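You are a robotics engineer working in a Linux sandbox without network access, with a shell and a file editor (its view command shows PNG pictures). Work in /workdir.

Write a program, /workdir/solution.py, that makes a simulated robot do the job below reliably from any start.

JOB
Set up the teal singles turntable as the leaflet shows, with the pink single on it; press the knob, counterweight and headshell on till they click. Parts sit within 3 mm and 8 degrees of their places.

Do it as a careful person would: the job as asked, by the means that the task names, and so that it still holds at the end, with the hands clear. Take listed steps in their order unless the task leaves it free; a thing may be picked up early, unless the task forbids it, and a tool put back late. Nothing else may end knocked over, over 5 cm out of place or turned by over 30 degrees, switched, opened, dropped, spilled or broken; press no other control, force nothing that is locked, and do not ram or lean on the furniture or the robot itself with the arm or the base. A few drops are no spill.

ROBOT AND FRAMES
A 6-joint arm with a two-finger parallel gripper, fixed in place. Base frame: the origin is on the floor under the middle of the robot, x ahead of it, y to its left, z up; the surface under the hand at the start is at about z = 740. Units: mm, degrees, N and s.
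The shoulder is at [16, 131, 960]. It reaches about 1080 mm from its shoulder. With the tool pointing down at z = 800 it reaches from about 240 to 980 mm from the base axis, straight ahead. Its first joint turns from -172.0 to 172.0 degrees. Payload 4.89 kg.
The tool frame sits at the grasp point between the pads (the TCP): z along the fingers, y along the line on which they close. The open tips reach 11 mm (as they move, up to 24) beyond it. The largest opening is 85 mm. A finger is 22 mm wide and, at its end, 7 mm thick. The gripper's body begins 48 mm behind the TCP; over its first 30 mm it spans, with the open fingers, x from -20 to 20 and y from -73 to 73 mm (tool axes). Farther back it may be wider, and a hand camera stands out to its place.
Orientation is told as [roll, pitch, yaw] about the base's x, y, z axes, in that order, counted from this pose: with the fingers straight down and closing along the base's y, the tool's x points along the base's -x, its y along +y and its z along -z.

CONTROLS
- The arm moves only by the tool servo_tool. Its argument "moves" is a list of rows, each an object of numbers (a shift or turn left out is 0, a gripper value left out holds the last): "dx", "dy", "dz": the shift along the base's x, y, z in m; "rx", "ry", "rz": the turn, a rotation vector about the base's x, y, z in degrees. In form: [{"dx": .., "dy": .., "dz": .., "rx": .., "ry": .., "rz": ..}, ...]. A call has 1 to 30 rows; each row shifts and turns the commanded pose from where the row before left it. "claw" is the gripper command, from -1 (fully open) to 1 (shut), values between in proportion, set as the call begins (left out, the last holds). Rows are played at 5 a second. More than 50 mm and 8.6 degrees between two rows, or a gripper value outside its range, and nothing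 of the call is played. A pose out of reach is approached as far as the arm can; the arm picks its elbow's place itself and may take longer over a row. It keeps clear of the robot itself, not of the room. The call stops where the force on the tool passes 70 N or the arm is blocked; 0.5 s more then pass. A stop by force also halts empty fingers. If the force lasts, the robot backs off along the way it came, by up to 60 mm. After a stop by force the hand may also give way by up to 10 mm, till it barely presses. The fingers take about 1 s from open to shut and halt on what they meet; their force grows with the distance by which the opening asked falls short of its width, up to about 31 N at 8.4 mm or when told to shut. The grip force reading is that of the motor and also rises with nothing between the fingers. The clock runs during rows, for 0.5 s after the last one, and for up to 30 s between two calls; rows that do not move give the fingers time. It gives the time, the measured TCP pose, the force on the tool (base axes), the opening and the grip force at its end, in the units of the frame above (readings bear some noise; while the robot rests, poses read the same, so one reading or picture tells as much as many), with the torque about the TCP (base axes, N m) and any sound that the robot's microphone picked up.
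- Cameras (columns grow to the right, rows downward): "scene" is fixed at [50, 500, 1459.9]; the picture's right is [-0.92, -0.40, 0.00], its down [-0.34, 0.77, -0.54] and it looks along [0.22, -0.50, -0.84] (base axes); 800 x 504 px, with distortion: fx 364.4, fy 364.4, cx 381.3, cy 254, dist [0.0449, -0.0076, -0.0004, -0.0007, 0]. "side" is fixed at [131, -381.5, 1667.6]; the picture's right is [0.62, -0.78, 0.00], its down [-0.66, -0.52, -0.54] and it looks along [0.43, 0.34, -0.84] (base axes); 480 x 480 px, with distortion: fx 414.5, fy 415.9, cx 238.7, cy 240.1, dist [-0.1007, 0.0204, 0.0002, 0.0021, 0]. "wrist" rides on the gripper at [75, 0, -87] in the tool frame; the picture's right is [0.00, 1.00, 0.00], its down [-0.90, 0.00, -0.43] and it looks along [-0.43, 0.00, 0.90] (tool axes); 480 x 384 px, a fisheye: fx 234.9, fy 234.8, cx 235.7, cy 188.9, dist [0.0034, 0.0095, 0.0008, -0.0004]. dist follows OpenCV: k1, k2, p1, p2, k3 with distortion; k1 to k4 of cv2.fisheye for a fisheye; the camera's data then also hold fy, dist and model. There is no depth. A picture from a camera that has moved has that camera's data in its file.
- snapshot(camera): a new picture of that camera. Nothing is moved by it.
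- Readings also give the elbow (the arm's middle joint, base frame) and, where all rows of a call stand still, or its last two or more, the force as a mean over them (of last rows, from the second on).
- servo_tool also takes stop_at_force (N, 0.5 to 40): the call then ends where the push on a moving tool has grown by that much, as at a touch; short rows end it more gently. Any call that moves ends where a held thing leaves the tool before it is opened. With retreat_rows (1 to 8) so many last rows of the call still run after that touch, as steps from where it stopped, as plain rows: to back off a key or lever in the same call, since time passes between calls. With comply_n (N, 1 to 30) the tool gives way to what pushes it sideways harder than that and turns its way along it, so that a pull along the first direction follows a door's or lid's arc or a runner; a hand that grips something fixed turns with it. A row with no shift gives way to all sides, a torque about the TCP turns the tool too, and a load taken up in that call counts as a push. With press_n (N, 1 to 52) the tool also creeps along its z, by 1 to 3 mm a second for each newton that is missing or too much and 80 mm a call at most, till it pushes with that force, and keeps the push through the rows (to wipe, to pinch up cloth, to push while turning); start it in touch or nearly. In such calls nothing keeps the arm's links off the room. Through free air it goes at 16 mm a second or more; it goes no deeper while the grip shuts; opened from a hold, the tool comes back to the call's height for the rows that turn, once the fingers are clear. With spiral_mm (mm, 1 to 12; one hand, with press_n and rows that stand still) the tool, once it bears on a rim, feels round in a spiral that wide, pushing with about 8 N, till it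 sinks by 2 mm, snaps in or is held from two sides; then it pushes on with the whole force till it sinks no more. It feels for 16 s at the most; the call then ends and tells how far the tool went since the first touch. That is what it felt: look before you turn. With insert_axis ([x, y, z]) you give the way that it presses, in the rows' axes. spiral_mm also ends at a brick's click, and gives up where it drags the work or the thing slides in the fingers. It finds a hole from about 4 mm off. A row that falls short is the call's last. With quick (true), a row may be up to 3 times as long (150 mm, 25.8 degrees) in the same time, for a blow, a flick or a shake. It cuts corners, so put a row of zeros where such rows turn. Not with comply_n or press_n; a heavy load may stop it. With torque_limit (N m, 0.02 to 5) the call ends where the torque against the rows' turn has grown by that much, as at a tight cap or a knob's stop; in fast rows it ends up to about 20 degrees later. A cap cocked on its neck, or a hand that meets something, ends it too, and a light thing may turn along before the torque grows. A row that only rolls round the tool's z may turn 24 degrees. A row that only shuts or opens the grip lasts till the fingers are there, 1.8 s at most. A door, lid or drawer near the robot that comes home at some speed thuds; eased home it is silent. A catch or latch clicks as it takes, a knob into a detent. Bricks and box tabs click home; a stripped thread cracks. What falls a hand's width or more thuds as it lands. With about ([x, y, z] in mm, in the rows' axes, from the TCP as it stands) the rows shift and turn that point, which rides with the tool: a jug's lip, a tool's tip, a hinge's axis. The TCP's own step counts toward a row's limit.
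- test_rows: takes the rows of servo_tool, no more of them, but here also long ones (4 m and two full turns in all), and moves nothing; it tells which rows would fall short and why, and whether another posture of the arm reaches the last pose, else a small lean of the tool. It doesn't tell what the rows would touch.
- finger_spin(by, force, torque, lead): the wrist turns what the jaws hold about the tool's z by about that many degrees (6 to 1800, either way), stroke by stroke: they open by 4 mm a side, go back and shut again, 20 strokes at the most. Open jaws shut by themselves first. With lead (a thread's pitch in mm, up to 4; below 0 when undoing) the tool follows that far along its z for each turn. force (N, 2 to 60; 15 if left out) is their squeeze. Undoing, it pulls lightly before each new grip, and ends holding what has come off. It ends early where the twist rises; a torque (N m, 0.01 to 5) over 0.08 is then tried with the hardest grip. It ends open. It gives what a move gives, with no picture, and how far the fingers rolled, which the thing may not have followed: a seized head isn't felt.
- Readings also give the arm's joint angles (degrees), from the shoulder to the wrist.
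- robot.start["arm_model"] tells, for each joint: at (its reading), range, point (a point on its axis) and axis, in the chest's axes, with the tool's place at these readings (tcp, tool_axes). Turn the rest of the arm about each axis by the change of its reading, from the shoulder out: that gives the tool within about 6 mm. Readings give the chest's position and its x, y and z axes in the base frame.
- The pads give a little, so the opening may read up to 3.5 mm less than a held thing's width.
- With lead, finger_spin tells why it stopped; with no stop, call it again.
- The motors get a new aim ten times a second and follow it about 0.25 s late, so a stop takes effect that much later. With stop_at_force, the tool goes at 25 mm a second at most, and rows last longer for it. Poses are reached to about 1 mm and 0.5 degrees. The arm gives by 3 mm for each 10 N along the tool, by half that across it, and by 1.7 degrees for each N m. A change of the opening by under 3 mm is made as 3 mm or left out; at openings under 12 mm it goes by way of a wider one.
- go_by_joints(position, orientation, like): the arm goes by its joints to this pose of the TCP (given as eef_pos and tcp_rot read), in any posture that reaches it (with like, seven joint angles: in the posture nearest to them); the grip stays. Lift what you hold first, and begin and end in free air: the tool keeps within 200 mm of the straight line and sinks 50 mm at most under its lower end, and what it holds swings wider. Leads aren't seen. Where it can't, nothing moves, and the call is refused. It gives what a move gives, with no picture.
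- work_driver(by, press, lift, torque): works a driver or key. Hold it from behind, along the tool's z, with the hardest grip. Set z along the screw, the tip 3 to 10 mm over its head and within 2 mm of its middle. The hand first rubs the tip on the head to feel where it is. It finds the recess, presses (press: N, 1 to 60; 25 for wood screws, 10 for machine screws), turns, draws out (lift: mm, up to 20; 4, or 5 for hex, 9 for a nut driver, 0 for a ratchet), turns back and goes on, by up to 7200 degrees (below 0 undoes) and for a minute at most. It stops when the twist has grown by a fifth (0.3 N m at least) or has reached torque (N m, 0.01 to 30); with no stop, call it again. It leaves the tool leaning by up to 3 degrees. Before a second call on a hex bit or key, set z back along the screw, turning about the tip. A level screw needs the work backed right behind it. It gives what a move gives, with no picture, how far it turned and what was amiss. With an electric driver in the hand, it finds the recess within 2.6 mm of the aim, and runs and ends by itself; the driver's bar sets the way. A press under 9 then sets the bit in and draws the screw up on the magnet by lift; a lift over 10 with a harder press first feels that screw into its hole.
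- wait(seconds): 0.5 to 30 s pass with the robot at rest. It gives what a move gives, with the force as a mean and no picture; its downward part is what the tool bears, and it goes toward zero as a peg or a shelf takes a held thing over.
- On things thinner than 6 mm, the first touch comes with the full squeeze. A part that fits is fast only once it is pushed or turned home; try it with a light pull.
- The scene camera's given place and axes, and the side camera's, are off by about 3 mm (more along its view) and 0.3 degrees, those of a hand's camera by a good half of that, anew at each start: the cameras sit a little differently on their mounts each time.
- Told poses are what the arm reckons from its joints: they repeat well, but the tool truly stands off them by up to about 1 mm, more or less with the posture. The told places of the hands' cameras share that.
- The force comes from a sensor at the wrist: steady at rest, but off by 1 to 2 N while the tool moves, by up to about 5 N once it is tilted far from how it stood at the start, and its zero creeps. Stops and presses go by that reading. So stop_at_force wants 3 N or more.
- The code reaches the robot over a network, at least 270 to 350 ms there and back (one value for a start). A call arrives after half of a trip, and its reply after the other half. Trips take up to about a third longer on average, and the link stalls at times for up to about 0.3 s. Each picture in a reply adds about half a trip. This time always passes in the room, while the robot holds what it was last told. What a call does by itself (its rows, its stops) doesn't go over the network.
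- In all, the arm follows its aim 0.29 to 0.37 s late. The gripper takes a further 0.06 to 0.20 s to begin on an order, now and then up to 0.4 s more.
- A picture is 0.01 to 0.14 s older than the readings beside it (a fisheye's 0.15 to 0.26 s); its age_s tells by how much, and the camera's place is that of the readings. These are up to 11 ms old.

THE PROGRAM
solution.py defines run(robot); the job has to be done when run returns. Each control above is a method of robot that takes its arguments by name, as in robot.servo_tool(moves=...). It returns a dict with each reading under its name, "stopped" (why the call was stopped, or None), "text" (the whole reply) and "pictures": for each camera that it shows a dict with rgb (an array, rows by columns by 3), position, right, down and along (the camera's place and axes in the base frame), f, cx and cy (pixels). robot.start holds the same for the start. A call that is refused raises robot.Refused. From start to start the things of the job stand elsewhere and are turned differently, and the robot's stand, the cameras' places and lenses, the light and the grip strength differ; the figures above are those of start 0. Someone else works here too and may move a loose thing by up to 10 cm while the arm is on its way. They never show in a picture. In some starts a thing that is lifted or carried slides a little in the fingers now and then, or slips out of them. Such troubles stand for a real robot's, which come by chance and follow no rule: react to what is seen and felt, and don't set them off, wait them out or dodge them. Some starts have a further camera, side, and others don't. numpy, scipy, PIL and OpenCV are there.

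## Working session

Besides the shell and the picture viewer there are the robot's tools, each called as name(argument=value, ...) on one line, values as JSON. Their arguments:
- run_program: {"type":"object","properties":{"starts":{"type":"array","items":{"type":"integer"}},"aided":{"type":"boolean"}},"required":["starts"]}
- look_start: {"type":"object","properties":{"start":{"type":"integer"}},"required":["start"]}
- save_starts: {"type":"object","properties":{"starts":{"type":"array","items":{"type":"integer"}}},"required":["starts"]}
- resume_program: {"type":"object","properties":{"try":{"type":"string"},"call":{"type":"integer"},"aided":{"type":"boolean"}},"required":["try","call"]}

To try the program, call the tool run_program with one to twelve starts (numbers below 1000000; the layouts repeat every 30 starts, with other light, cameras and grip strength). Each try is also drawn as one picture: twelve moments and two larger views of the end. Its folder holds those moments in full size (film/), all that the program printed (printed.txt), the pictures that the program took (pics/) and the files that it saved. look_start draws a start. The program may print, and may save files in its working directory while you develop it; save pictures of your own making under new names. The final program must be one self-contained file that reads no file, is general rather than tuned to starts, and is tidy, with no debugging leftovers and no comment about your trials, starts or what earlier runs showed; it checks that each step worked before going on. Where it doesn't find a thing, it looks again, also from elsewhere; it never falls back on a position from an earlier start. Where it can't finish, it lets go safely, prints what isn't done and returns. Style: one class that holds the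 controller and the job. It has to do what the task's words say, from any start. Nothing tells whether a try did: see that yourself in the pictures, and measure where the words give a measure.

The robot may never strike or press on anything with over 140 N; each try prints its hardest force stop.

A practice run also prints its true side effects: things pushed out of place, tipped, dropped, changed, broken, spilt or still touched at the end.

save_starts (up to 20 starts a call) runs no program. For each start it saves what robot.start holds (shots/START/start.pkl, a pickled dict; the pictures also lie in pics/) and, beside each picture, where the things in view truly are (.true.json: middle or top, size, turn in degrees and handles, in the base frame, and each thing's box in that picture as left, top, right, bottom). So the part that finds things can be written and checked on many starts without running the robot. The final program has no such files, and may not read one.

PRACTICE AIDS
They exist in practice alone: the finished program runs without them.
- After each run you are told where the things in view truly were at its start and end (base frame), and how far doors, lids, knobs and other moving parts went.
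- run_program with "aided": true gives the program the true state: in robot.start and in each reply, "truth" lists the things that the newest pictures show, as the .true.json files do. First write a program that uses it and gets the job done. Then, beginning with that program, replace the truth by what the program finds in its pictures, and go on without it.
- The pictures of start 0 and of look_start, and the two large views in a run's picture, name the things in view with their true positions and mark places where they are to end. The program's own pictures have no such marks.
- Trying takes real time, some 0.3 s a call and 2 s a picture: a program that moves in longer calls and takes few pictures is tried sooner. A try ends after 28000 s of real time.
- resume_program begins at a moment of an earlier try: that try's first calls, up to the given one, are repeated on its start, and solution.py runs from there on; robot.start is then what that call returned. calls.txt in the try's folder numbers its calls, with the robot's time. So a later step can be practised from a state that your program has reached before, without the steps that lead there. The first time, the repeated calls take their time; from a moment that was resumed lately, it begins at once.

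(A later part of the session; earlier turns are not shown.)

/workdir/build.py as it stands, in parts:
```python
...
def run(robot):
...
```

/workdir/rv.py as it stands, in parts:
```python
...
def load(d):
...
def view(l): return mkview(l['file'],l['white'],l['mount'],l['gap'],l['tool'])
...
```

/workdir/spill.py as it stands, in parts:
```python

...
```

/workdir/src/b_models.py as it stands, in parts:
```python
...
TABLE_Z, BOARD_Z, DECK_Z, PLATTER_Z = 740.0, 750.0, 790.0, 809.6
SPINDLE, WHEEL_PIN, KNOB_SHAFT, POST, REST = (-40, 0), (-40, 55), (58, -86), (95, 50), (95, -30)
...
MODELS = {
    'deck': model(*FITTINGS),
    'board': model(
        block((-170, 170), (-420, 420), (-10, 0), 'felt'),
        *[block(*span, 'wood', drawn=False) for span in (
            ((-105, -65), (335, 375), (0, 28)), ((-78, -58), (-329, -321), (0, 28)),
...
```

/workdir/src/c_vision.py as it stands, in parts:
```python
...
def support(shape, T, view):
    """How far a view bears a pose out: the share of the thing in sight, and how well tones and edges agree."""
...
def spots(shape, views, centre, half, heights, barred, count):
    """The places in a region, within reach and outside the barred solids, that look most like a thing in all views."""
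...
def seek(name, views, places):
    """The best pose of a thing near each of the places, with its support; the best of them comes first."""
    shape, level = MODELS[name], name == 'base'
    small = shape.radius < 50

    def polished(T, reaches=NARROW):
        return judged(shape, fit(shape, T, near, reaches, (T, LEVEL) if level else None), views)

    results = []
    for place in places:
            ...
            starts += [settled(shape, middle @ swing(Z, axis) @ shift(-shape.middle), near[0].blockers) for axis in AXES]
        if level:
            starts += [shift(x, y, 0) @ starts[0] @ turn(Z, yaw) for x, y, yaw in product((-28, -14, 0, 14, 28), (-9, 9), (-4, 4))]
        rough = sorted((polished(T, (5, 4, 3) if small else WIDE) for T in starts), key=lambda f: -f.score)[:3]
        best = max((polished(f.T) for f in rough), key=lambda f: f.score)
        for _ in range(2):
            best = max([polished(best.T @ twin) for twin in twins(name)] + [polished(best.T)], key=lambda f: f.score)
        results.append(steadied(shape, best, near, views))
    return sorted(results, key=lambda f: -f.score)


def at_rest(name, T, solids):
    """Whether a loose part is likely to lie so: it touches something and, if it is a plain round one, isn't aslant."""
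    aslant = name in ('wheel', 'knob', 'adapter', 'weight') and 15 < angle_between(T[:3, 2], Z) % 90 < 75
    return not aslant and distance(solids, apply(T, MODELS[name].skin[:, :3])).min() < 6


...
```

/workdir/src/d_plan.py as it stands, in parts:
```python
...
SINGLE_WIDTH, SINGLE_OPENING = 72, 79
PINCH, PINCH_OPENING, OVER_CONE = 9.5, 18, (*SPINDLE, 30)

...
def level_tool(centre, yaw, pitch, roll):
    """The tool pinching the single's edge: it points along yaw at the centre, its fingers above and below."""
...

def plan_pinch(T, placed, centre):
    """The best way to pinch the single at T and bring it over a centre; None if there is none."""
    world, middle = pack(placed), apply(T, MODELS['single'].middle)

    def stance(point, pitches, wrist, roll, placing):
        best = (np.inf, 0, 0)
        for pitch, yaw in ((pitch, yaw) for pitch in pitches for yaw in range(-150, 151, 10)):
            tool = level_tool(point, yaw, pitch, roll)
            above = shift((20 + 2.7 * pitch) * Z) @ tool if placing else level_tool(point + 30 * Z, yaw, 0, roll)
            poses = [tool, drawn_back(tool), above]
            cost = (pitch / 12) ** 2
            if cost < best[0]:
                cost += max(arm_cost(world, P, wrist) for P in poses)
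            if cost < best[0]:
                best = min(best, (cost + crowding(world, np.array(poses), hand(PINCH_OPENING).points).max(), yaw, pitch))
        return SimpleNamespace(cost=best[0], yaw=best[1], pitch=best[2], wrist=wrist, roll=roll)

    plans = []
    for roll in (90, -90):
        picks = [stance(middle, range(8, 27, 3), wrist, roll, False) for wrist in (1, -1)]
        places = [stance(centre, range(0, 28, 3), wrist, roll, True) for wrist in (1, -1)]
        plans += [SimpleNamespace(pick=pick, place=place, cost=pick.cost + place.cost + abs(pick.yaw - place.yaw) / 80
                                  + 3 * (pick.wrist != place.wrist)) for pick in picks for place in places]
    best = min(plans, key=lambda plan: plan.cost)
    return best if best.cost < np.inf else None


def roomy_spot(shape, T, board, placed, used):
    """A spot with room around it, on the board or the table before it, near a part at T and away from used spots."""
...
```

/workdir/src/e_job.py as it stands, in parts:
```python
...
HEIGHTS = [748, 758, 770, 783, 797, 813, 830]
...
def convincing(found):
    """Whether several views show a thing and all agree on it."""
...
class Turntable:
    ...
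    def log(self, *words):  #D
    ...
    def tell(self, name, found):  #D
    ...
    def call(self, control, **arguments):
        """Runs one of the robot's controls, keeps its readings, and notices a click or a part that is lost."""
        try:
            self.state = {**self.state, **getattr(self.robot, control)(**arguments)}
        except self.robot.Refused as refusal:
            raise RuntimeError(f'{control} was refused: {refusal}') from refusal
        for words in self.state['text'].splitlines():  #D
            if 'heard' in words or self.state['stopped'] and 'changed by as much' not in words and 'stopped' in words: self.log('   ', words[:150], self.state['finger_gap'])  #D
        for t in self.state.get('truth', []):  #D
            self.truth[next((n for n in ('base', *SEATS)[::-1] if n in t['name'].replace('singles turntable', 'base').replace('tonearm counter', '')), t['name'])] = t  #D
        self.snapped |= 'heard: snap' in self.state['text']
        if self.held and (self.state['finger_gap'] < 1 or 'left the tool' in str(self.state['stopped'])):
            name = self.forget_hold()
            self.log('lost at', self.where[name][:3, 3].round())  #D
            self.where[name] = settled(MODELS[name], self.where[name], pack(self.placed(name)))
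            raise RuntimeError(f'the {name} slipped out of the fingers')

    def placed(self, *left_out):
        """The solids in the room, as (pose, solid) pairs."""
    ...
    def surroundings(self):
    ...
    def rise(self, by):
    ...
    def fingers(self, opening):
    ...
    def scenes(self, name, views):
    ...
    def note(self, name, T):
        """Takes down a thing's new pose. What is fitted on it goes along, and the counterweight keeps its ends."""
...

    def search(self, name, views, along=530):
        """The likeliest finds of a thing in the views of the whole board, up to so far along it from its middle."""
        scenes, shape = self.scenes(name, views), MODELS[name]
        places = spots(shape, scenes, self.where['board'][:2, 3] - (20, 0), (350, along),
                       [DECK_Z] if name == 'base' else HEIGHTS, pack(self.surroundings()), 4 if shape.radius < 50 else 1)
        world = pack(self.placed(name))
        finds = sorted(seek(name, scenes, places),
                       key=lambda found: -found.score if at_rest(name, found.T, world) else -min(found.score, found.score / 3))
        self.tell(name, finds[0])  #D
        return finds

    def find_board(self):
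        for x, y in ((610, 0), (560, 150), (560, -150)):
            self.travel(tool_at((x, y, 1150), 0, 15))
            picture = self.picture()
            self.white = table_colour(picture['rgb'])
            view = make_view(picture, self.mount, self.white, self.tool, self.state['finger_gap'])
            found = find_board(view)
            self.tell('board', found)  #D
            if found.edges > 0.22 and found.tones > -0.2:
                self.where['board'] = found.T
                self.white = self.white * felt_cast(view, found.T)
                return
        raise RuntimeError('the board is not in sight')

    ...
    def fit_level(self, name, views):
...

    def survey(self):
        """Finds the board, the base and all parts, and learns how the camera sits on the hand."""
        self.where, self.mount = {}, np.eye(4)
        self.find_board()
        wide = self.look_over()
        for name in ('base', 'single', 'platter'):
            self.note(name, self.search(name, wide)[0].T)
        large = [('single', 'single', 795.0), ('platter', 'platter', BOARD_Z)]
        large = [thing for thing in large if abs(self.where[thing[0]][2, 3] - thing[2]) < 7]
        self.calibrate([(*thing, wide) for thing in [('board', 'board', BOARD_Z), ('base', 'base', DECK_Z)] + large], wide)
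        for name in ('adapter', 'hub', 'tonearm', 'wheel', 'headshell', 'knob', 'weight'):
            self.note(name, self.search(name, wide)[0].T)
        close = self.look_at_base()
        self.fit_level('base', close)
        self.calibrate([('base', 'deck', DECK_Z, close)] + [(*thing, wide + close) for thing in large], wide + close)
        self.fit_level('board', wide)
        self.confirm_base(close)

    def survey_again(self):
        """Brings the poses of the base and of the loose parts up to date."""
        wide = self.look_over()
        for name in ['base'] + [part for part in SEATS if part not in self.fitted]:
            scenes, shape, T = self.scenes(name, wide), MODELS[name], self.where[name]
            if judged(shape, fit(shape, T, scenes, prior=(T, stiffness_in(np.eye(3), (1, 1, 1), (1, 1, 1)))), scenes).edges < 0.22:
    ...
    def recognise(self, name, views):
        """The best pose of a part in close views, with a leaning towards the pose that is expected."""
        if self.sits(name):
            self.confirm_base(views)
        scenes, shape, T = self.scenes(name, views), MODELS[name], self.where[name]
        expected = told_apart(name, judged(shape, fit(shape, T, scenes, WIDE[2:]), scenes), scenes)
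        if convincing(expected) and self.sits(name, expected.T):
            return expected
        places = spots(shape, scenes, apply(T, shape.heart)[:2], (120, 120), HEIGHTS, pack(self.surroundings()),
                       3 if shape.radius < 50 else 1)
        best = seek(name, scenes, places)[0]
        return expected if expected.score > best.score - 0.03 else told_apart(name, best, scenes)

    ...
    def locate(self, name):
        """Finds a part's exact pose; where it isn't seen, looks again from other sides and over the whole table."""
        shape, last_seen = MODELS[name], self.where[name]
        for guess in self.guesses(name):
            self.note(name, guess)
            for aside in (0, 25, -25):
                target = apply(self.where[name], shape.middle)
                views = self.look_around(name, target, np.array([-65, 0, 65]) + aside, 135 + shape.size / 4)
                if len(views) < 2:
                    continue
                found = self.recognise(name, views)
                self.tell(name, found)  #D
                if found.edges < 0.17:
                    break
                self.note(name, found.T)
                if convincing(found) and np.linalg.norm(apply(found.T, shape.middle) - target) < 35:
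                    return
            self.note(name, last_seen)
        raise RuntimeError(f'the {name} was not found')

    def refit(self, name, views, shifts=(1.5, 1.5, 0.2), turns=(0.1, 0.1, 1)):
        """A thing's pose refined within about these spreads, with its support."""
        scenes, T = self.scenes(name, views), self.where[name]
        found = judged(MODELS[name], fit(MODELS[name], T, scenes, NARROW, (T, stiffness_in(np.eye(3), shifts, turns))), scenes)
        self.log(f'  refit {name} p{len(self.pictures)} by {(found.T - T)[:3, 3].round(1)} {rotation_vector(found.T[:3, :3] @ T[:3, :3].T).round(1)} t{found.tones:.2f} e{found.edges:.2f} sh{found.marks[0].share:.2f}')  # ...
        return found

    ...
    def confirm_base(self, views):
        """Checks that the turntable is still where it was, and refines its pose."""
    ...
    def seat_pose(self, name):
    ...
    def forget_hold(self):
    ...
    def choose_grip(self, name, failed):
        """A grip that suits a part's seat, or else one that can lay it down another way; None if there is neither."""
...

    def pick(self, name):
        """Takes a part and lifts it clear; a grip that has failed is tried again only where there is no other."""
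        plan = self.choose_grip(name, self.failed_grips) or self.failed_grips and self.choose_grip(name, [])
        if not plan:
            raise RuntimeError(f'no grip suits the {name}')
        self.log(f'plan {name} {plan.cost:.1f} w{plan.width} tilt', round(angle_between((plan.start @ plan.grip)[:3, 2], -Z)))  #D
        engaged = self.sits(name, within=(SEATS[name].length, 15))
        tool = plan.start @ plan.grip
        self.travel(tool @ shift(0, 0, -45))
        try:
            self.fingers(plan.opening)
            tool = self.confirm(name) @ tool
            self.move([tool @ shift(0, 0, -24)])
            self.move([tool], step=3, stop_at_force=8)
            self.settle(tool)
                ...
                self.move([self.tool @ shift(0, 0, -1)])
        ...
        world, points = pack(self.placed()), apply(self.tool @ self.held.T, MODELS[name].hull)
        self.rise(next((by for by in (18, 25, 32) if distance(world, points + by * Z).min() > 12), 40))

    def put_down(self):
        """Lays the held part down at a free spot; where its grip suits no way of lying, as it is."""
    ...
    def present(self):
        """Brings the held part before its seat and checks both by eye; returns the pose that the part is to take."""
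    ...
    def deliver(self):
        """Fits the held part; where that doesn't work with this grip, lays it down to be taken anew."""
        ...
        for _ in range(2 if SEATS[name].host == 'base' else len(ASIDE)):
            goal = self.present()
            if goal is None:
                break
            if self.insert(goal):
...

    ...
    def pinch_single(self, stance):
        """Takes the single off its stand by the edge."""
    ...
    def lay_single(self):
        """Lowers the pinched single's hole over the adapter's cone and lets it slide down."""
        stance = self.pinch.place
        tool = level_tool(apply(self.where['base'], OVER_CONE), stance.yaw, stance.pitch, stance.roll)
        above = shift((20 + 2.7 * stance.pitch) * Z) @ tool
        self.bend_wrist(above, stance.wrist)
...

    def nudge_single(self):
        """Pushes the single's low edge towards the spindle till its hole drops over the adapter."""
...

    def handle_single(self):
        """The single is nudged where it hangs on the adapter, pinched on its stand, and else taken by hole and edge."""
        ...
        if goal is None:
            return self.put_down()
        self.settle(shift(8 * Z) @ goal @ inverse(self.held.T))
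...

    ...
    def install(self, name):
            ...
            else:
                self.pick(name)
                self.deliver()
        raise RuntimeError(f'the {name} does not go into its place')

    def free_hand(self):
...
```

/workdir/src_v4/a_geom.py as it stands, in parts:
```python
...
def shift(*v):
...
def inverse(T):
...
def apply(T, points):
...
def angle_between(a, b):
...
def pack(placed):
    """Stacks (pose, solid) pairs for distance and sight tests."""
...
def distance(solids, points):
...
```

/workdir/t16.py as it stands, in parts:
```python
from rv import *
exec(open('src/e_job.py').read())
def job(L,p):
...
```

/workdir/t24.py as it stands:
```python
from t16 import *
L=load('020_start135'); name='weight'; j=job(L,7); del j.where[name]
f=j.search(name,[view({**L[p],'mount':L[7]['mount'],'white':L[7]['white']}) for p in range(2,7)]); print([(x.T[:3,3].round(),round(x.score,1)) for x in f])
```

View /workdir/v/s.png

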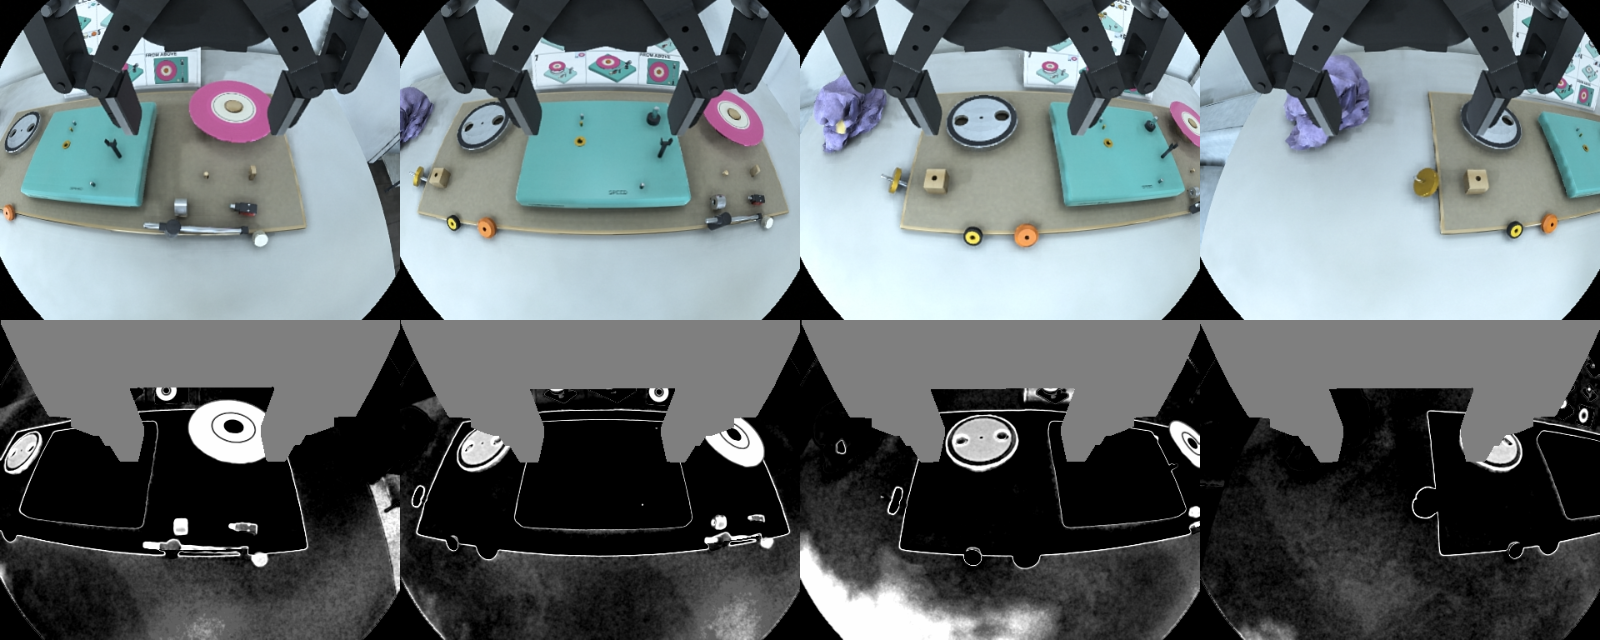

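```bash
cd /workdir && for d in runs/01[5-9]* runs/020*; do if grep -q "SPILL single" $d/log.txt 2>/dev/null; then echo "# $d"; awk '/SPILL single/{f=1} f' $d/log.txt | grep -E "SPILL|==|annulus|nudge|!!|single p.* at|put down" | cut -c1-75 | head -9; fi; done; grep -h -E "lost at" -A1 runs/01[0-7]*/log.txt runs/021*/log.txt | grep '!!' | awk '{print $4}' | sort | uniq -c
```

```text
# runs/018_start93
1639 SPILL single 5 14 [ 807. -271.  864.]
1640 !! spilled
1666   single p240 at [ 823.1 -266.4  796.1] tilt 3 s3.7 t0.78 e0.73 0.6/0.
1697   single p247 at [ 822.9 -266.8  796. ] tilt 4 s4.2 t0.85 e0.73 1.0/0.
1697 == single [-143.4  -83.8  -15.2] False
1764   single p253 at [ 736.9 -124.8  810.6] tilt 0 s3.8 t0.79 e0.74 1.0/0.
1764 == single [-0.2  0.5 -0.4] True
# runs/019_start104
1447 SPILL single 11 20 [906. -97. 914.]
1449 !! spilled
1475   single p198 at [ 905.7 -100.4  845. ] tilt 8 s3.7 t0.76 e0.72 0.9/0.
1504   single p205 at [ 906.6 -100.3  844.9] tilt 8 s4.2 t0.85 e0.73 1.0/0.
1504 == single [139.8  67.1  33.7] False
1504 annulus
1554   single p210 at [839.4  38.8 810.6] tilt 0 s3.8 t0.78 e0.74 1.0/0.80 
1554 == single [ 0.8 -0.1 -0.6] True
# runs/019_start107
1429 SPILL single 13 20 [686. -13. 862.]
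1430 !! spilled
1450   single p216 at [686.6 -10.1 835.6] tilt 17 s4.1 t0.70 e0.72 1.0/0.73
1466   single p219 at [687.   -9.8 835.5] tilt 17 s4.1 t0.83 e0.72 1.0/0.79
1466 == single [100.3  47.1  24.4] False
1466 annulus
1512   single p224 at [641.   89.9 810.3] tilt 0 s3.8 t0.79 e0.73 1.0/0.78 
1512 == single [ 0.2  0.9 -0.7] True
# runs/020_start110
1651 SPILL single 13 20 [ 845. -162.  884.]
1653 !! spilled
1680   single p204 at [ 847.8 -153.7  834.8] tilt 16 s3.8 t0.64 e0.68 1.0/0
1708   single p207 at [ 848.9 -153.   834.4] tilt 16 s3.9 t0.81 e0.68 1.0/0
1708 == single [91.6 61.8 23.4] False
1708 annulus
1760   single p212 at [788.4 -61.5 810.6] tilt 0 s3.5 t0.77 e0.67 1.0/0.75 
1760 == single [ 0.4 -0.  -0.3] True
# runs/020_start125
1561 SPILL single 12 22 [824. -59. 866.]
1562 !! spilled
1583   single p202 at [ 967.5 -153.7  803. ] tilt 43 s0.0 t-0.29 e0.17 0.0/
1614   single p209 at [855.3 -34.9 802. ] tilt 45 s2.6 t0.65 e0.63 1.0/0.64
1625   single p212 at [855.4 -34.9 802. ] tilt 45 s2.8 t0.64 e0.64 1.0/0.67
1625 == single [ 83.1 120.   -8.8] False
1625 annulus
1625 !! no grip suits the single
1680   single p224 at [855.2 -34.6 802.3] tilt 45 s2.8 t0.67 e0.64 1.0/0.70
# runs/020_start129
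1420 SPILL single 2 18 [ 821. -328.  829.]
1422 !! spilled
1447   single p195 at [ 835.4 -265.5  779.4] tilt 19 s3.1 t0.76 e0.68 0.5/0
1482   single p202 at [ 836.5 -265.4  779.5] tilt 19 s3.7 t0.82 e0.69 0.9/0
1482 == single [255.7  97.5 -32.5] False
1482 annulus
1540   single p208 at [739.1  -9.4 810.8] tilt 0 s3.8 t0.79 e0.74 1.0/0.78 
1540 == single [-0.4  0.  -0.4] True
# runs/020_start97
1595 SPILL single 12 16 [873. -84. 852.]
1597 !! spilled
1620   single p203 at [899.  -60.4 816.3] tilt 12 s3.1 t0.61 e0.64 0.9/0.70
1648   single p210 at [899.2 -60.  816.6] tilt 12 s3.8 t0.84 e0.68 1.0/0.74
1648 == single [-37.9  27.1   5.7] False
1648 annulus
1700   single p215 at [864.  -30.3 810.8] tilt 0 s3.7 t0.80 e0.72 1.0/0.75 
1700 == single [-0.4  0.5 -0.4] True
      1 weight
```

```bash
cd /workdir && python - <<'E'
p='src/e_job.py'; s=open(p).read()
def rep(a,b):
    global s
    assert s.count(a)==1,(s.count(a),a)
    s=s.replace(a,b)
rep("pack(self.surroundings()), 4 if shape.radius < 50 else 1)\n        world","pack(self.surroundings()), 4 if shape.radius < 50 else 3)\n        world")
rep("""                       3 if shape.radius < 50 else 1)
""","""                       3 if shape.radius < 50 else 2)
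""")
rep('''    def survey(self):
''','''    def spot(self, names, views):
        """Takes down the likeliest pose of each thing; returns those that the views leave in doubt."""
        doubtful = []
        for name in names:
            found = self.search(name, views)[0]
            self.note(name, found.T)
            if not convincing(found):
                doubtful.append(name)
        return doubtful

    def survey(self):
''')
rep('''        for name in ('base', 'single', 'platter'):
            self.note(name, self.search(name, wide)[0].T)
''','''        doubtful = self.spot(('base', 'single', 'platter'), wide)
''')
rep('''        large = [thing for thing in large if abs(self.where[thing[0]][2, 3] - thing[2]) < 7]
''','''        large = [thing for thing in large if thing[0] not in doubtful and abs(self.where[thing[0]][2, 3] - thing[2]) < 7]
''')
rep('''        for name in ('adapter', 'hub', 'tonearm', 'wheel', 'headshell', 'knob', 'weight'):
            self.note(name, self.search(name, wide)[0].T)
''','''        doubtful += self.spot(('adapter', 'hub', 'tonearm', 'wheel', 'headshell', 'knob', 'weight'), wide)
''')
rep('''        self.fit_level('board', wide)
        self.confirm_base(close)
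''','''        self.fit_level('board', wide)
        self.confirm_base(close)
        self.log('doubtful', doubtful)  #D
        for name in SEATS:
            if name in doubtful:
                with suppress(RuntimeError):
                    self.locate(name)
''')
a=s.index("    def pick(self, name):"); b=s.index("        self.log(f'plan {name} {plan.cost")
s=s[:a]+'''    def pick(self, name):
        """Takes a part and lifts it clear; returns False if no grip suits it. A grip that has failed is the last resort."""
        plan = self.choose_grip(name, self.failed_grips) or self.failed_grips and self.choose_grip(name, [])
        if not plan:
            return False
'''+s[b:]
rep('''        self.rise(next((by for by in (18, 25, 32) if distance(world, points + by * Z).min() > 12), 40))
''','''        self.rise(next((by for by in (18, 25, 32) if distance(world, points + by * Z).min() > 12), 40))
        return True
''')
rep('''        """Lowers the pinched single's hole over the adapter's cone and lets it slide down."""
        stance = self.pinch.place
        tool = level_tool(apply(self.where['base'], OVER_CONE), stance.yaw, stance.pitch, stance.roll)
''','''        """Lowers the pinched single and lets it slide down; on the turntable the adapter's cone guides its hole."""
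        stance = self.pinch.place
        tool = level_tool(self.pinch.centre, stance.yaw, stance.pitch, stance.roll)
''')
rep('''        self.forget_hold()
        self.where['single'] = self.seat_pose('single')
        self.fingers(PINCH_OPENING)
''','''        self.forget_hold()
        self.where['single'], self.pinch = self.pinch.goal, None
        self.fingers(PINCH_OPENING)
''')
a=s.index("    def handle_single(self):"); b=s.index("        goal = self.present()\n        if goal is None:\n            return self.put_down()")
s=s[:a]+'''    def carry_single(self, goal, above):
        """Takes the single by its edge and lets it go so far above a goal; returns False if it can't be taken so."""
        T = self.where['single']
        self.pinch = plan_pinch(T, self.placed('single'), goal, above) if angle_between(T[:3, 2], Z) < 4 else None
        if self.pinch is None:
            return False
        self.log('plan single', [(s.yaw, s.pitch, s.wrist, s.roll) for s in (self.pinch.pick, self.pinch.place)])  #D
        self.pinch_single(self.pinch.pick)
        self.lay_single()
        return True

    def make_room(self, name):
        """Lays the nearest loose part aside where it keeps the fingers from this one."""
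        middle = apply(self.where[name], MODELS[name].middle)
        gaps = {other: distance(MODELS[other].body, apply(inverse(self.where[other]), middle))[0]
                for other in SEATS if other not in self.fitted + [name]}
        other = min(gaps, key=gaps.get, default=None)
        if other and gaps[other] < 70:
            self.log('make room', other)  #D
            self.locate(other)
            spot = roomy_spot(MODELS[other], self.where[other], self.where['board'], self.placed(other), [middle])
            if other == 'single' and self.carry_single(shift(spot), 30):
                return
            if self.pick(other):
                return self.put_down([middle])
        raise RuntimeError(f'no grip suits the {name}')

    def handle_single(self):
        """The single is nudged where it hangs on the adapter, pinched on its stand, and else taken by hole and edge."""
        seat = self.seat_pose('single')
        if np.linalg.norm(self.where['single'][:3, 3] - apply(seat, OVER_CONE * Z)) < 30:
            return self.nudge_single()
        if self.carry_single(seat, OVER_CONE):
            return
        self.log('annulus')  #D
        if not self.pick('single'):
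            raise RuntimeError('no grip suits the single')
'''+s[b:]
rep('''            else:
                self.pick(name)
                self.deliver()
''','''            elif self.pick(name):
                self.deliver()
            else:
                self.make_room(name)
''')
rep('''            spot = roomy_spot(MODELS[other], self.where[other], self.where['board'], self.placed(other), [middle])
''','''            self.used_spots.append(middle)
            spot = roomy_spot(MODELS[other], self.where[other], self.where['board'], self.placed(other), self.used_spots)
''')
rep("return self.put_down([middle])","return self.put_down()")
open(p,'w').write(s)
p='src/d_plan.py'; s=open(p).read()
rep("PINCH, PINCH_OPENING, OVER_CONE = 9.5, 18, (*SPINDLE, 30)","PINCH, PINCH_OPENING, OVER_CONE = 9.5, 18, 10.4")
rep('''def plan_pinch(T, placed, centre):
    """The best way to pinch the single at T and bring it over a centre; None if there is none."""
    world, middle = pack(placed), apply(T, MODELS['single'].middle)
''','''def plan_pinch(T, placed, goal, height):
    """The best way to pinch the single at T and bring it to a height over its goal; None if there is none."""
    world, middle, centre = pack(placed), apply(T, MODELS['single'].middle), goal[:3, 3] + height * Z
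''')
rep('''        plans += [SimpleNamespace(pick=pick, place=place, cost=pick.cost + place.cost + abs(pick.yaw - place.yaw) / 80
                                  + 3 * (pick.wrist != place.wrist)) for pick in picks for place in places]
    best = min(plans, key=lambda plan: plan.cost)
    return best if best.cost < np.inf else None
''','''        plans += [(pick.cost + place.cost + abs(pick.yaw - place.yaw) / 80 + 3 * (pick.wrist != place.wrist), pick, place)
                  for pick in picks for place in places]
    cost, pick, place = min(plans, key=lambda plan: plan[0])
    return SimpleNamespace(pick=pick, place=place, centre=centre, goal=goal) if cost < np.inf else None
''')
open(p,'w').write(s)
E
grep -n "no grip" -B3 runs/020_start111/log.txt | head -8 | cut -c1-150;  grep -n "no grip" -B3 runs/020_start113/log.txt | head -8| cut -c1-150; cat > t23.py <<'E'
from t16 import *
L=load('021_start201'); j=job(L,7); j.where={k:L[7]['where'][k] for k in ('board',)}
vs=[view({**L[p],'white':L[7]['white']}) for p in range(2,7)]
t=time.time(); print(j.spot(('base','single','platter'),vs), time.time()-t)
E
python t23.py
```

```text
197-1418   weight p190 at [981.1 -46.8 778.3] tilt 133 s1.1 t0.16 e0.36 1.0/0.31 1.0/0.35 1.0/0.49 err [170.1 101.2  15.3] tt90
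198-1426   weight p192 at [980.2 -47.7 777.2] tilt 39 s1.0 t0.21 e0.40 1.0/0.62 1.0/0.27 err [169.2 100.3  14.2] tt90
199-1426 == weight [ 53.7  56.9 160.5] False
200:1426 !! no grip suits the weight
201-1466   confirm base p201 by [ 0.1  0.1 -0.1] [ 0.  -0.  -0.1] e0.49 n3144
202-1481   weight p204 at [980.6 -47.2 778. ] tilt 136 s0.8 t0.20 e0.31 1.0/0.32 1.0/0.37 1.0/0.31 err [169.6 100.8  15. ] tt90
203-1481 == weight [ 53.2  56.  161. ] False
204:1481 !! no grip suits the weight
198-1387   weight p181 at [ 773.2 -211.2  762.9] tilt 89 s1.6 t0.41 e0.50 0.2/0.27 0.8/0.51 1.0/0.66 err [ 0.2 -0.2 -0.1] tt90
199-1406   weight p184 at [ 773.  -211.4  762.2] tilt 90 s0.6 t-0.04 e0.38 0.5/0.44 0.9/0.41 0.8/0.40 err [-0.  -0.4 -0.8] tt90
200-1406 == weight [ 61.1  70.5 -44. ] False
201:1406 !! no grip suits the weight
--
207-1536   weight p207 at [ 773.1 -211.3  762.6] tilt 90 s1.1 t0.34 e0.44 0.0/0.00 0.7/0.52 1.0/0.47 err [ 0.1 -0.3 -0.4] tt90
208-1553   weight p210 at [ 773.  -211.4  762.4] tilt 90 s0.6 t-0.04 e0.38 0.5/0.50 1.0/0.40 0.8/0.38 err [-0.  -0.4 -0.6] tt90
209-1553 == weight [ 61.   70.2 -44.1] False
  base p0 at [740.5  98.2 792.6] tilt 0 s3.5 t0.76 e0.40 0.8/0.45 0.9/0.41 0.9/0.45 0.8/0.44 0.6/0.32 
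  single p0 at [ 822.1 -202.1  793.8] tilt 0 s3.2 t0.77 e0.71 0.4/0.79 0.9/0.80 0.6/0.80 0.6/0.68 0.0/0.00 
  platter p0 at [819.9 383.1 756.3] tilt 0 s2.8 t0.67 e0.56 0.0/0.00 1.0/0.63 0.7/0.58 1.0/0.60 0.4/0.49 
[] 25.843738794326782
```

```bash
cd /workdir && awk '/SPILL weight/{f=1} f' runs/020_start111/log.txt | head -12 | cut -c1-150; python rv.py 020_start111 202 203 204 199 weight:202:205 weight:203:205 weight:204:205 195
```

```text
1348 SPILL weight 19 28 [800. -42. 856.]
1349 !! spilled
1371   weight p180 at [869.  193.2 809.1] tilt 143 s0.6 t-0.12 e0.30 1.0/0.15 0.7/0.38 1.0/0.44 0.0/0.14 1.0/0.32 err [ 58.  341.2  46.1] tt90
1390   confirm base p184 by [ 0.  -0.   0.1] [-0.1  0.  -0.1] e0.50 n3143
1407   weight p187 at [904.6 -43.5 834.5] tilt 114 s-0.0 t-0.29 e0.23 1.0/0.28 0.0/0.00 0.1/0.22 err [ 93.6 104.5  71.5] tt90
1418   weight p190 at [981.1 -46.8 778.3] tilt 133 s1.1 t0.16 e0.36 1.0/0.31 1.0/0.35 1.0/0.49 err [170.1 101.2  15.3] tt90
1426   weight p192 at [980.2 -47.7 777.2] tilt 39 s1.0 t0.21 e0.40 1.0/0.62 1.0/0.27 err [169.2 100.3  14.2] tt90
1426 == weight [ 53.7  56.9 160.5] False
1426 !! no grip suits the weight
1466   confirm base p201 by [ 0.1  0.1 -0.1] [ 0.  -0.  -0.1] e0.49 n3144
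1481   weight p204 at [980.6 -47.2 778. ] tilt 136 s0.8 t0.20 e0.31 1.0/0.32 1.0/0.37 1.0/0.31 err [169.6 100.8  15. ] tt90
1481 == weight [ 53.2  56.  161. ] False
```

View /workdir/v/s.png

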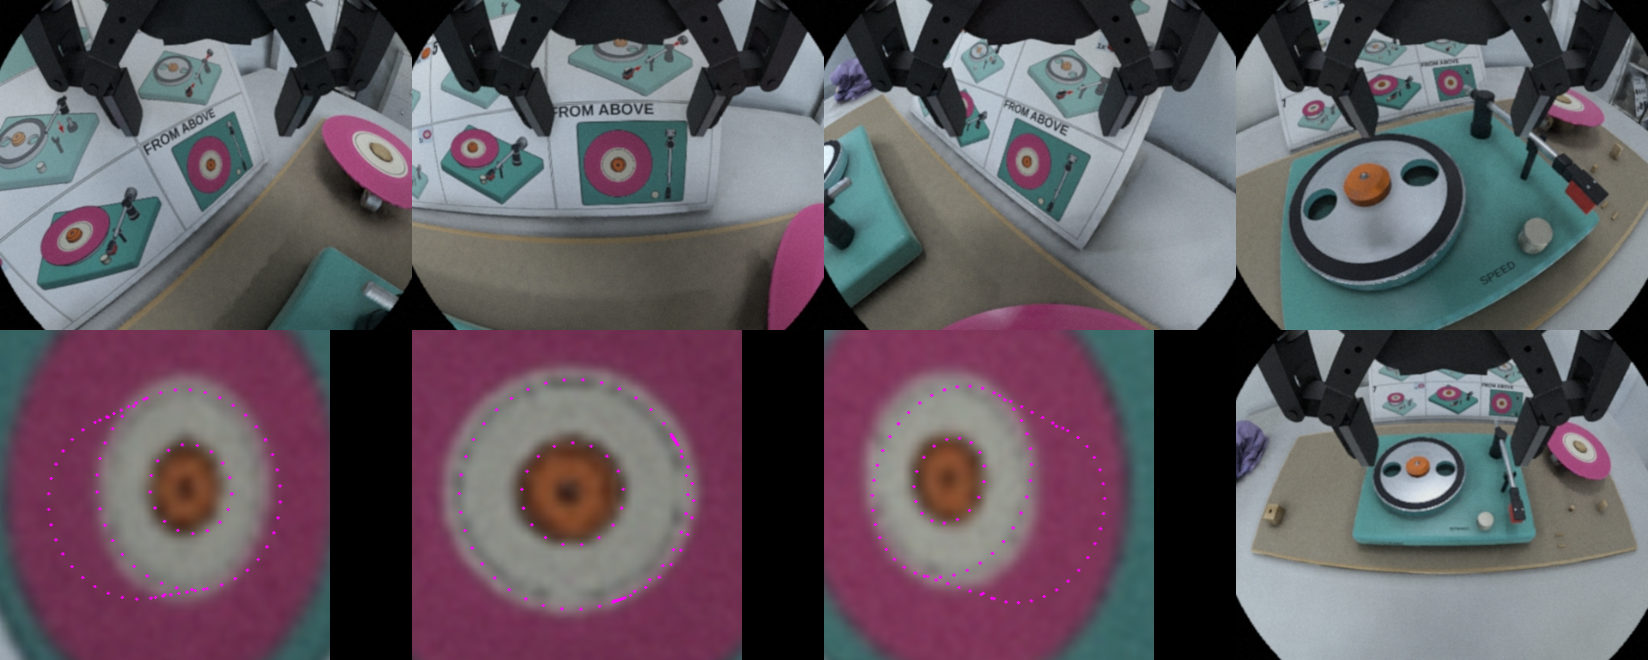

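```bash
cd /workdir && python - <<'E'
p='src/e_job.py'; s=open(p).read()
def rep(a,b):
    global s
    assert s.count(a)==1,(s.count(a),a)
    s=s.replace(a,b)
a=s.index("    def search(self"); b=s.index("    def find_board(self)")
s=s[:a]+'''    def in_the_open(self, name, T):
        """Whether a pose lies outside the surroundings; what seems to be in the leaflet is a picture on it."""
        return distance(pack(self.surroundings()), apply(T, MODELS[name].middle))[0] > 0

    def candidates(self, name, scenes, centre, half):
        """The finds of a thing in a region of the table, the likeliest first."""
        shape, world = MODELS[name], pack(self.placed(name))
        places = spots(shape, scenes, centre, half, [DECK_Z] if name == 'base' else HEIGHTS, pack(self.surroundings()),
                       4 if shape.radius < 50 else 3)

        def merit(found):
            score = found.score if at_rest(name, found.T, world) else min(found.score, found.score / 3)
            return self.in_the_open(name, found.T), score
        return sorted(seek(name, scenes, places), key=merit, reverse=True)

    def search(self, name, views, along=530):
        """The likeliest finds of a thing in the views of the whole board, up to so far along it from its middle."""
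        self.tell(name, (finds := self.candidates(name, self.scenes(name, views), self.where['board'][:2, 3] - (20, 0), (350, along)))[0]); return finds  #D
        return self.candidates(name, self.scenes(name, views), self.where['board'][:2, 3] - (20, 0), (350, along))

'''+s[b:]
rep('''        places = spots(shape, scenes, apply(T, shape.heart)[:2], (120, 120), HEIGHTS, pack(self.surroundings()),
                       3 if shape.radius < 50 else 2)
        best = seek(name, scenes, places)[0]
''','''        best = self.candidates(name, scenes, apply(T, shape.heart)[:2], (120, 120))[0]
''')
rep("                if found.edges < 0.17:\n","                if found.edges < 0.17 or not self.in_the_open(name, found.T):\n")
open(p,'w').write(s)
p='src/c_vision.py'; s=open(p).read()
rep('''it touches something and, if it is a plain round one, isn't aslant."""
    aslant = name in ('wheel', 'knob', 'adapter', 'weight') and''','''it touches something and, if it is the counterweight, isn't aslant."""
    aslant = name == 'weight' and''')
rep('''with its support; the best of them comes first."""''','''with its support."""''')
rep("    return sorted(results, key=lambda f: -f.score)\n","    return results\n")
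open(p,'w').write(s)
E
python t24.py; grep -n "p1[78][0-9]\|spilled" runs/020_start113/log.txt | cut -c1-90 | head; python build.py resume 020_start113 184
```

```text
  weight p0 at [ 732.9 -153.5  763.3] tilt 95 s0.8 t0.10 e0.31 1.0/0.29 1.0/0.45 1.0/0.29 0.8/0.24 0.0/0.00 err [0.9 1.5 0.3] tt90
[(array([ 733., -153.,  763.]), np.float64(0.8))]
21:110 !! spilled
43:249 !! spilled
65:394 !! spilled
87:538 !! spilled
113:684 !! spilled
135:837 !! spilled
159:1012 !! spilled
195:1330 !! spilled
196:1351   weight p174 at [ 909.2 -174.9  757.5] tilt 112 s0.4 t0.15 e0.25 0.0/0.00 1.0/0.
197:1372   confirm base p178 by [-0.1  0.1  0. ] [ 0.  0. -0.] e0.51 n3161
call 606 offset 0 ['wheel', 'hub', 'platter', 'knob', 'adapter', 'tonearm', 'headshell']
1967 lines
```

resume_program(try="runs/020_start113", call=606, aided=true)

```text
start 113: the program crashed; ended at 1419 s after 7 calls; force stops 0; side effects: none; picture: runs/022_start113/film.png
truly, at the start (base frame, mm): singles turntable middle [735.0, -56.0, 794.0], turned -89.0 degrees; spindle hub middle [631.0, 404.0, 778.0], turned 47.0 degrees; drive wheel middle [542.0, 376.0, 755.0], turned -15.0 degrees; small platter middle [770.0, 285.0, 758.0], turned -82.0 degrees; centre adapter middle [561.0, 212.0, 756.0], turned -142.0 degrees; pink vinyl single middle [772.0, -300.0, 796.0], turned -90.0 degrees; short tonearm middle [506.0, -446.0, 752.0], turned -99.0 degrees; red headshell middle [580.0, -304.0, 758.0], turned -10.0 degrees; tonearm counterweight middle [582.0, -205.0, 763.0], turned 0.0 degrees; cream speed knob middle [521.0, -377.0, 748.0], turned -108.0 degrees
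truly, at the end (base frame, mm): singles turntable middle [735.0, -56.0, 794.0], turned -89.0 degrees; spindle hub middle [735.0, -16.0, 796.0], turned 24.0 degrees; drive wheel middle [789.0, -15.0, 795.0], turned 27.0 degrees; small platter middle [735.0, -16.0, 802.0], turned -89.0 degrees; centre adapter middle [734.0, -16.0, 816.0], turned 146.0 degrees; pink vinyl single middle [727.0, -308.0, 790.0], turned -86.0 degrees; short tonearm middle [745.0, -151.0, 822.0], turned -88.0 degrees; red headshell middle [656.0, -154.0, 829.0], turned -88.0 degrees; tonearm counterweight middle [773.0, -211.0, 763.0], turned -39.0 degrees; cream speed knob middle [650.0, -115.0, 798.0], turned -131.0 degrees; beige felt board middle [710.0, 0.0, 770.0], turned -90.0 degrees; turntable leaflet middle [997.0, 19.0, 873.0], turned -90.0 degrees
Traceback (most recent call last):
  File "solution.py", line 1963, in run
    try: experiment(j)
         ~~~~~~~~~~^^^
  File "solution.py", line 1967, in experiment
    j.run()
    ~~~~~^^
  File "solution.py", line 1945, in run
    self.persist(self.install, name)
    ~~~~~~~~~~~~^^^^^^^^^^^^^^^^^^^^
  File "solution.py", line 1923, in persist
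    return step(*arguments)
  File "solution.py", line 1890, in install
    return self.inspect(name)
           ~~~~~~~~~~~~^^^^^^
  File "solution.py", line 1881, in inspect
    self.note(shown, self.refit(shown, views, (1, 1, 1), (1, 1, 1)).T)
                     ~~~~~~~~~~^^^^^^^^^^^^^^^^^^^^^^^^^^^^^^^^^^^^
  File "solution.py", line 1516, in refit
    self.log(f'  refit {name} p{len(self.pictures)} by {(found.T - T)[:3, 3].round(1)} {rotation_vector(found.T[:3, :3] @ T[:3, :3].T).round(1)} t{found.tones:.2f} e{found.edges:.2f} sh{found.marks[0].share:.2f}')  #D
                                                                                                                                                                                          ~~~~~~~~~~~^^^
IndexError: list index out of range
```

```bash
cd /workdir && cat > x3.py <<'E'
def experiment(j):
    j.survey=lambda: None
    install, done = j.install, list(j.fitted)
    j.install=lambda name: None if name in done else install(name)
    j.run()
E
python build.py resume 020_start113 184 x3.py
```

```text
call 606 offset 0 ['wheel', 'hub', 'platter', 'knob', 'adapter', 'tonearm', 'headshell']
1969 lines
```

resume_program(try="runs/020_start113", call=606, aided=true)

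```text
start 113: the program ran to its end; ended at 2236 s after 254 calls; force stops 0; side effects: none; picture: runs/023_start113/film.png
truly, at the start (base frame, mm): singles turntable middle [735.0, -56.0, 794.0], turned -89.0 degrees; spindle hub middle [631.0, 404.0, 778.0], turned 47.0 degrees; drive wheel middle [542.0, 376.0, 755.0], turned -15.0 degrees; small platter middle [770.0, 285.0, 758.0], turned -82.0 degrees; centre adapter middle [561.0, 212.0, 756.0], turned -142.0 degrees; pink vinyl single middle [772.0, -300.0, 796.0], turned -90.0 degrees; short tonearm middle [506.0, -446.0, 752.0], turned -99.0 degrees; red headshell middle [580.0, -304.0, 758.0], turned -10.0 degrees; tonearm counterweight middle [582.0, -205.0, 763.0], turned 0.0 degrees; cream speed knob middle [521.0, -377.0, 748.0], turned -108.0 degrees
truly, at the end (base frame, mm): singles turntable middle [735.0, -56.0, 794.0], turned -89.0 degrees; spindle hub middle [735.0, -16.0, 796.0], turned 24.0 degrees; small platter middle [735.0, -16.0, 802.0], turned -89.0 degrees; centre adapter middle [734.0, -16.0, 816.0], turned 146.0 degrees; pink vinyl single middle [744.0, 225.0, 751.0], turned -56.0 degrees; short tonearm middle [745.0, -151.0, 822.0], turned -88.0 degrees; red headshell middle [656.0, -154.0, 829.0], turned -88.0 degrees; tonearm counterweight middle [773.0, -211.0, 763.0], turned -39.0 degrees; cream speed knob middle [650.0, -115.0, 798.0], turned -131.0 degrees; beige felt board middle [710.0, 0.0, 770.0], turned -90.0 degrees; turntable leaflet middle [997.0, 19.0, 873.0], turned -90.0 degrees
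Not done: weight, single (no grip suits the weight).
```

```bash
cd /workdir && grep -E "==|plan|put down|!!| at |gap|thud|missed|room|annulus|snap" runs/023_start113/log.txt | cut -c1-150 | head -50
```

```text
1420   weight p3 at [ 773.  -211.3  762.5] tilt 90 s0.6 t-0.15 e0.42 0.6/0.53 1.0/0.39 0.5/0.52 err [ 0.  -0.3 -0.5] tt90
1420 == weight [ 61.   70.2 -43.9] False
1420 make room single
1459   single p6 at [ 727.2 -307.6  790.2] tilt 27 s4.0 t0.77 e0.73 1.0/0.76 1.0/0.80 1.0/0.78 err [0.2 0.4 0.2] tt27
1459 plan single 0.4 w72 tilt 27
1475   gap 71.2 for 72 force [-1.0, 1.2, -1.8]
1477 put down single [741. 225. 789.] [-0.29  0.35  0.89]
1516   weight p10 at [ 772.9 -211.3  762.4] tilt 90 s1.1 t0.05 e0.41 0.5/0.54 1.0/0.34 1.0/0.49 err [-0.1 -0.3 -0.6] tt90
1516 == weight [ 60.9  70.3 -44.1] False
1516 !! no grip suits the weight
1566   single p15 at [743.2 224.8 751.2] tilt 0 s5.2 t0.81 e0.77 0.1/0.63 1.0/0.82 0.6/0.81 1.0/0.82 0.8/0.81 err [-0.8 -0.2  0.2] tt0
1602   weight p22 at [ 772.8 -211.2  762.3] tilt 90 s1.1 t0.06 e0.42 0.5/0.53 1.0/0.35 1.0/0.51 err [-0.2 -0.2 -0.7] tt90
1602 == weight [ 60.9  70.1 -44.1] False
1602 !! no grip suits the weight
1688   weight p34 at [ 772.7 -211.1  762.5] tilt 90 s1.0 t0.05 e0.40 0.5/0.50 1.0/0.33 1.0/0.50 err [-0.3 -0.1 -0.5] tt90
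1688 == weight [ 60.7  70.1 -44.3] False
1688 !! no grip suits the weight
1773   weight p46 at [ 772.8 -211.2  762.7] tilt 90 s1.1 t0.04 e0.41 0.5/0.51 1.0/0.32 1.0/0.54 err [-0.2 -0.2 -0.3] tt90
1773 == weight [ 60.9  69.8 -44.3] False
1773 !! no grip suits the weight
1858   weight p58 at [ 772.8 -211.2  762.7] tilt 90 s1.0 t0.03 e0.39 0.5/0.48 1.0/0.33 1.0/0.49 err [-0.2 -0.2 -0.3] tt90
1858 == weight [ 60.8  69.9 -44.2] False
1858 !! no grip suits the weight
1943   weight p70 at [ 772.8 -211.3  762.7] tilt 90 s1.2 t0.04 e0.44 0.5/0.53 1.0/0.37 1.0/0.54 err [-0.2 -0.3 -0.3] tt90
1943 == weight [ 60.9  70.  -44.1] False
1943 !! no grip suits the weight
2029   weight p82 at [ 772.9 -211.3  762.6] tilt 89 s1.1 t0.08 e0.41 0.5/0.53 1.0/0.32 1.0/0.52 err [-0.1 -0.3 -0.4] tt90
2029 == weight [ 60.8  70.1 -44.1] False
2029 !! no grip suits the weight
2114   weight p94 at [ 772.7 -211.1  762.6] tilt 90 s1.2 t0.06 e0.42 0.5/0.54 1.0/0.37 1.0/0.50 err [-0.3 -0.1 -0.4] tt90
2114 == weight [ 60.9  70.  -44.2] False
2114 !! no grip suits the weight
2200   weight p106 at [ 772.9 -211.1  762.5] tilt 90 s1.1 t0.07 e0.41 0.5/0.53 1.0/0.36 1.0/0.49 err [-0.1 -0.1 -0.5] tt90
2200 == weight [ 60.7  70.1 -44.1] False
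2200 !! no grip suits the weight
```

```bash
cd /workdir && python rv.py 023_start113 20 21 22 weight:21:23
```

```text
(no output)
```

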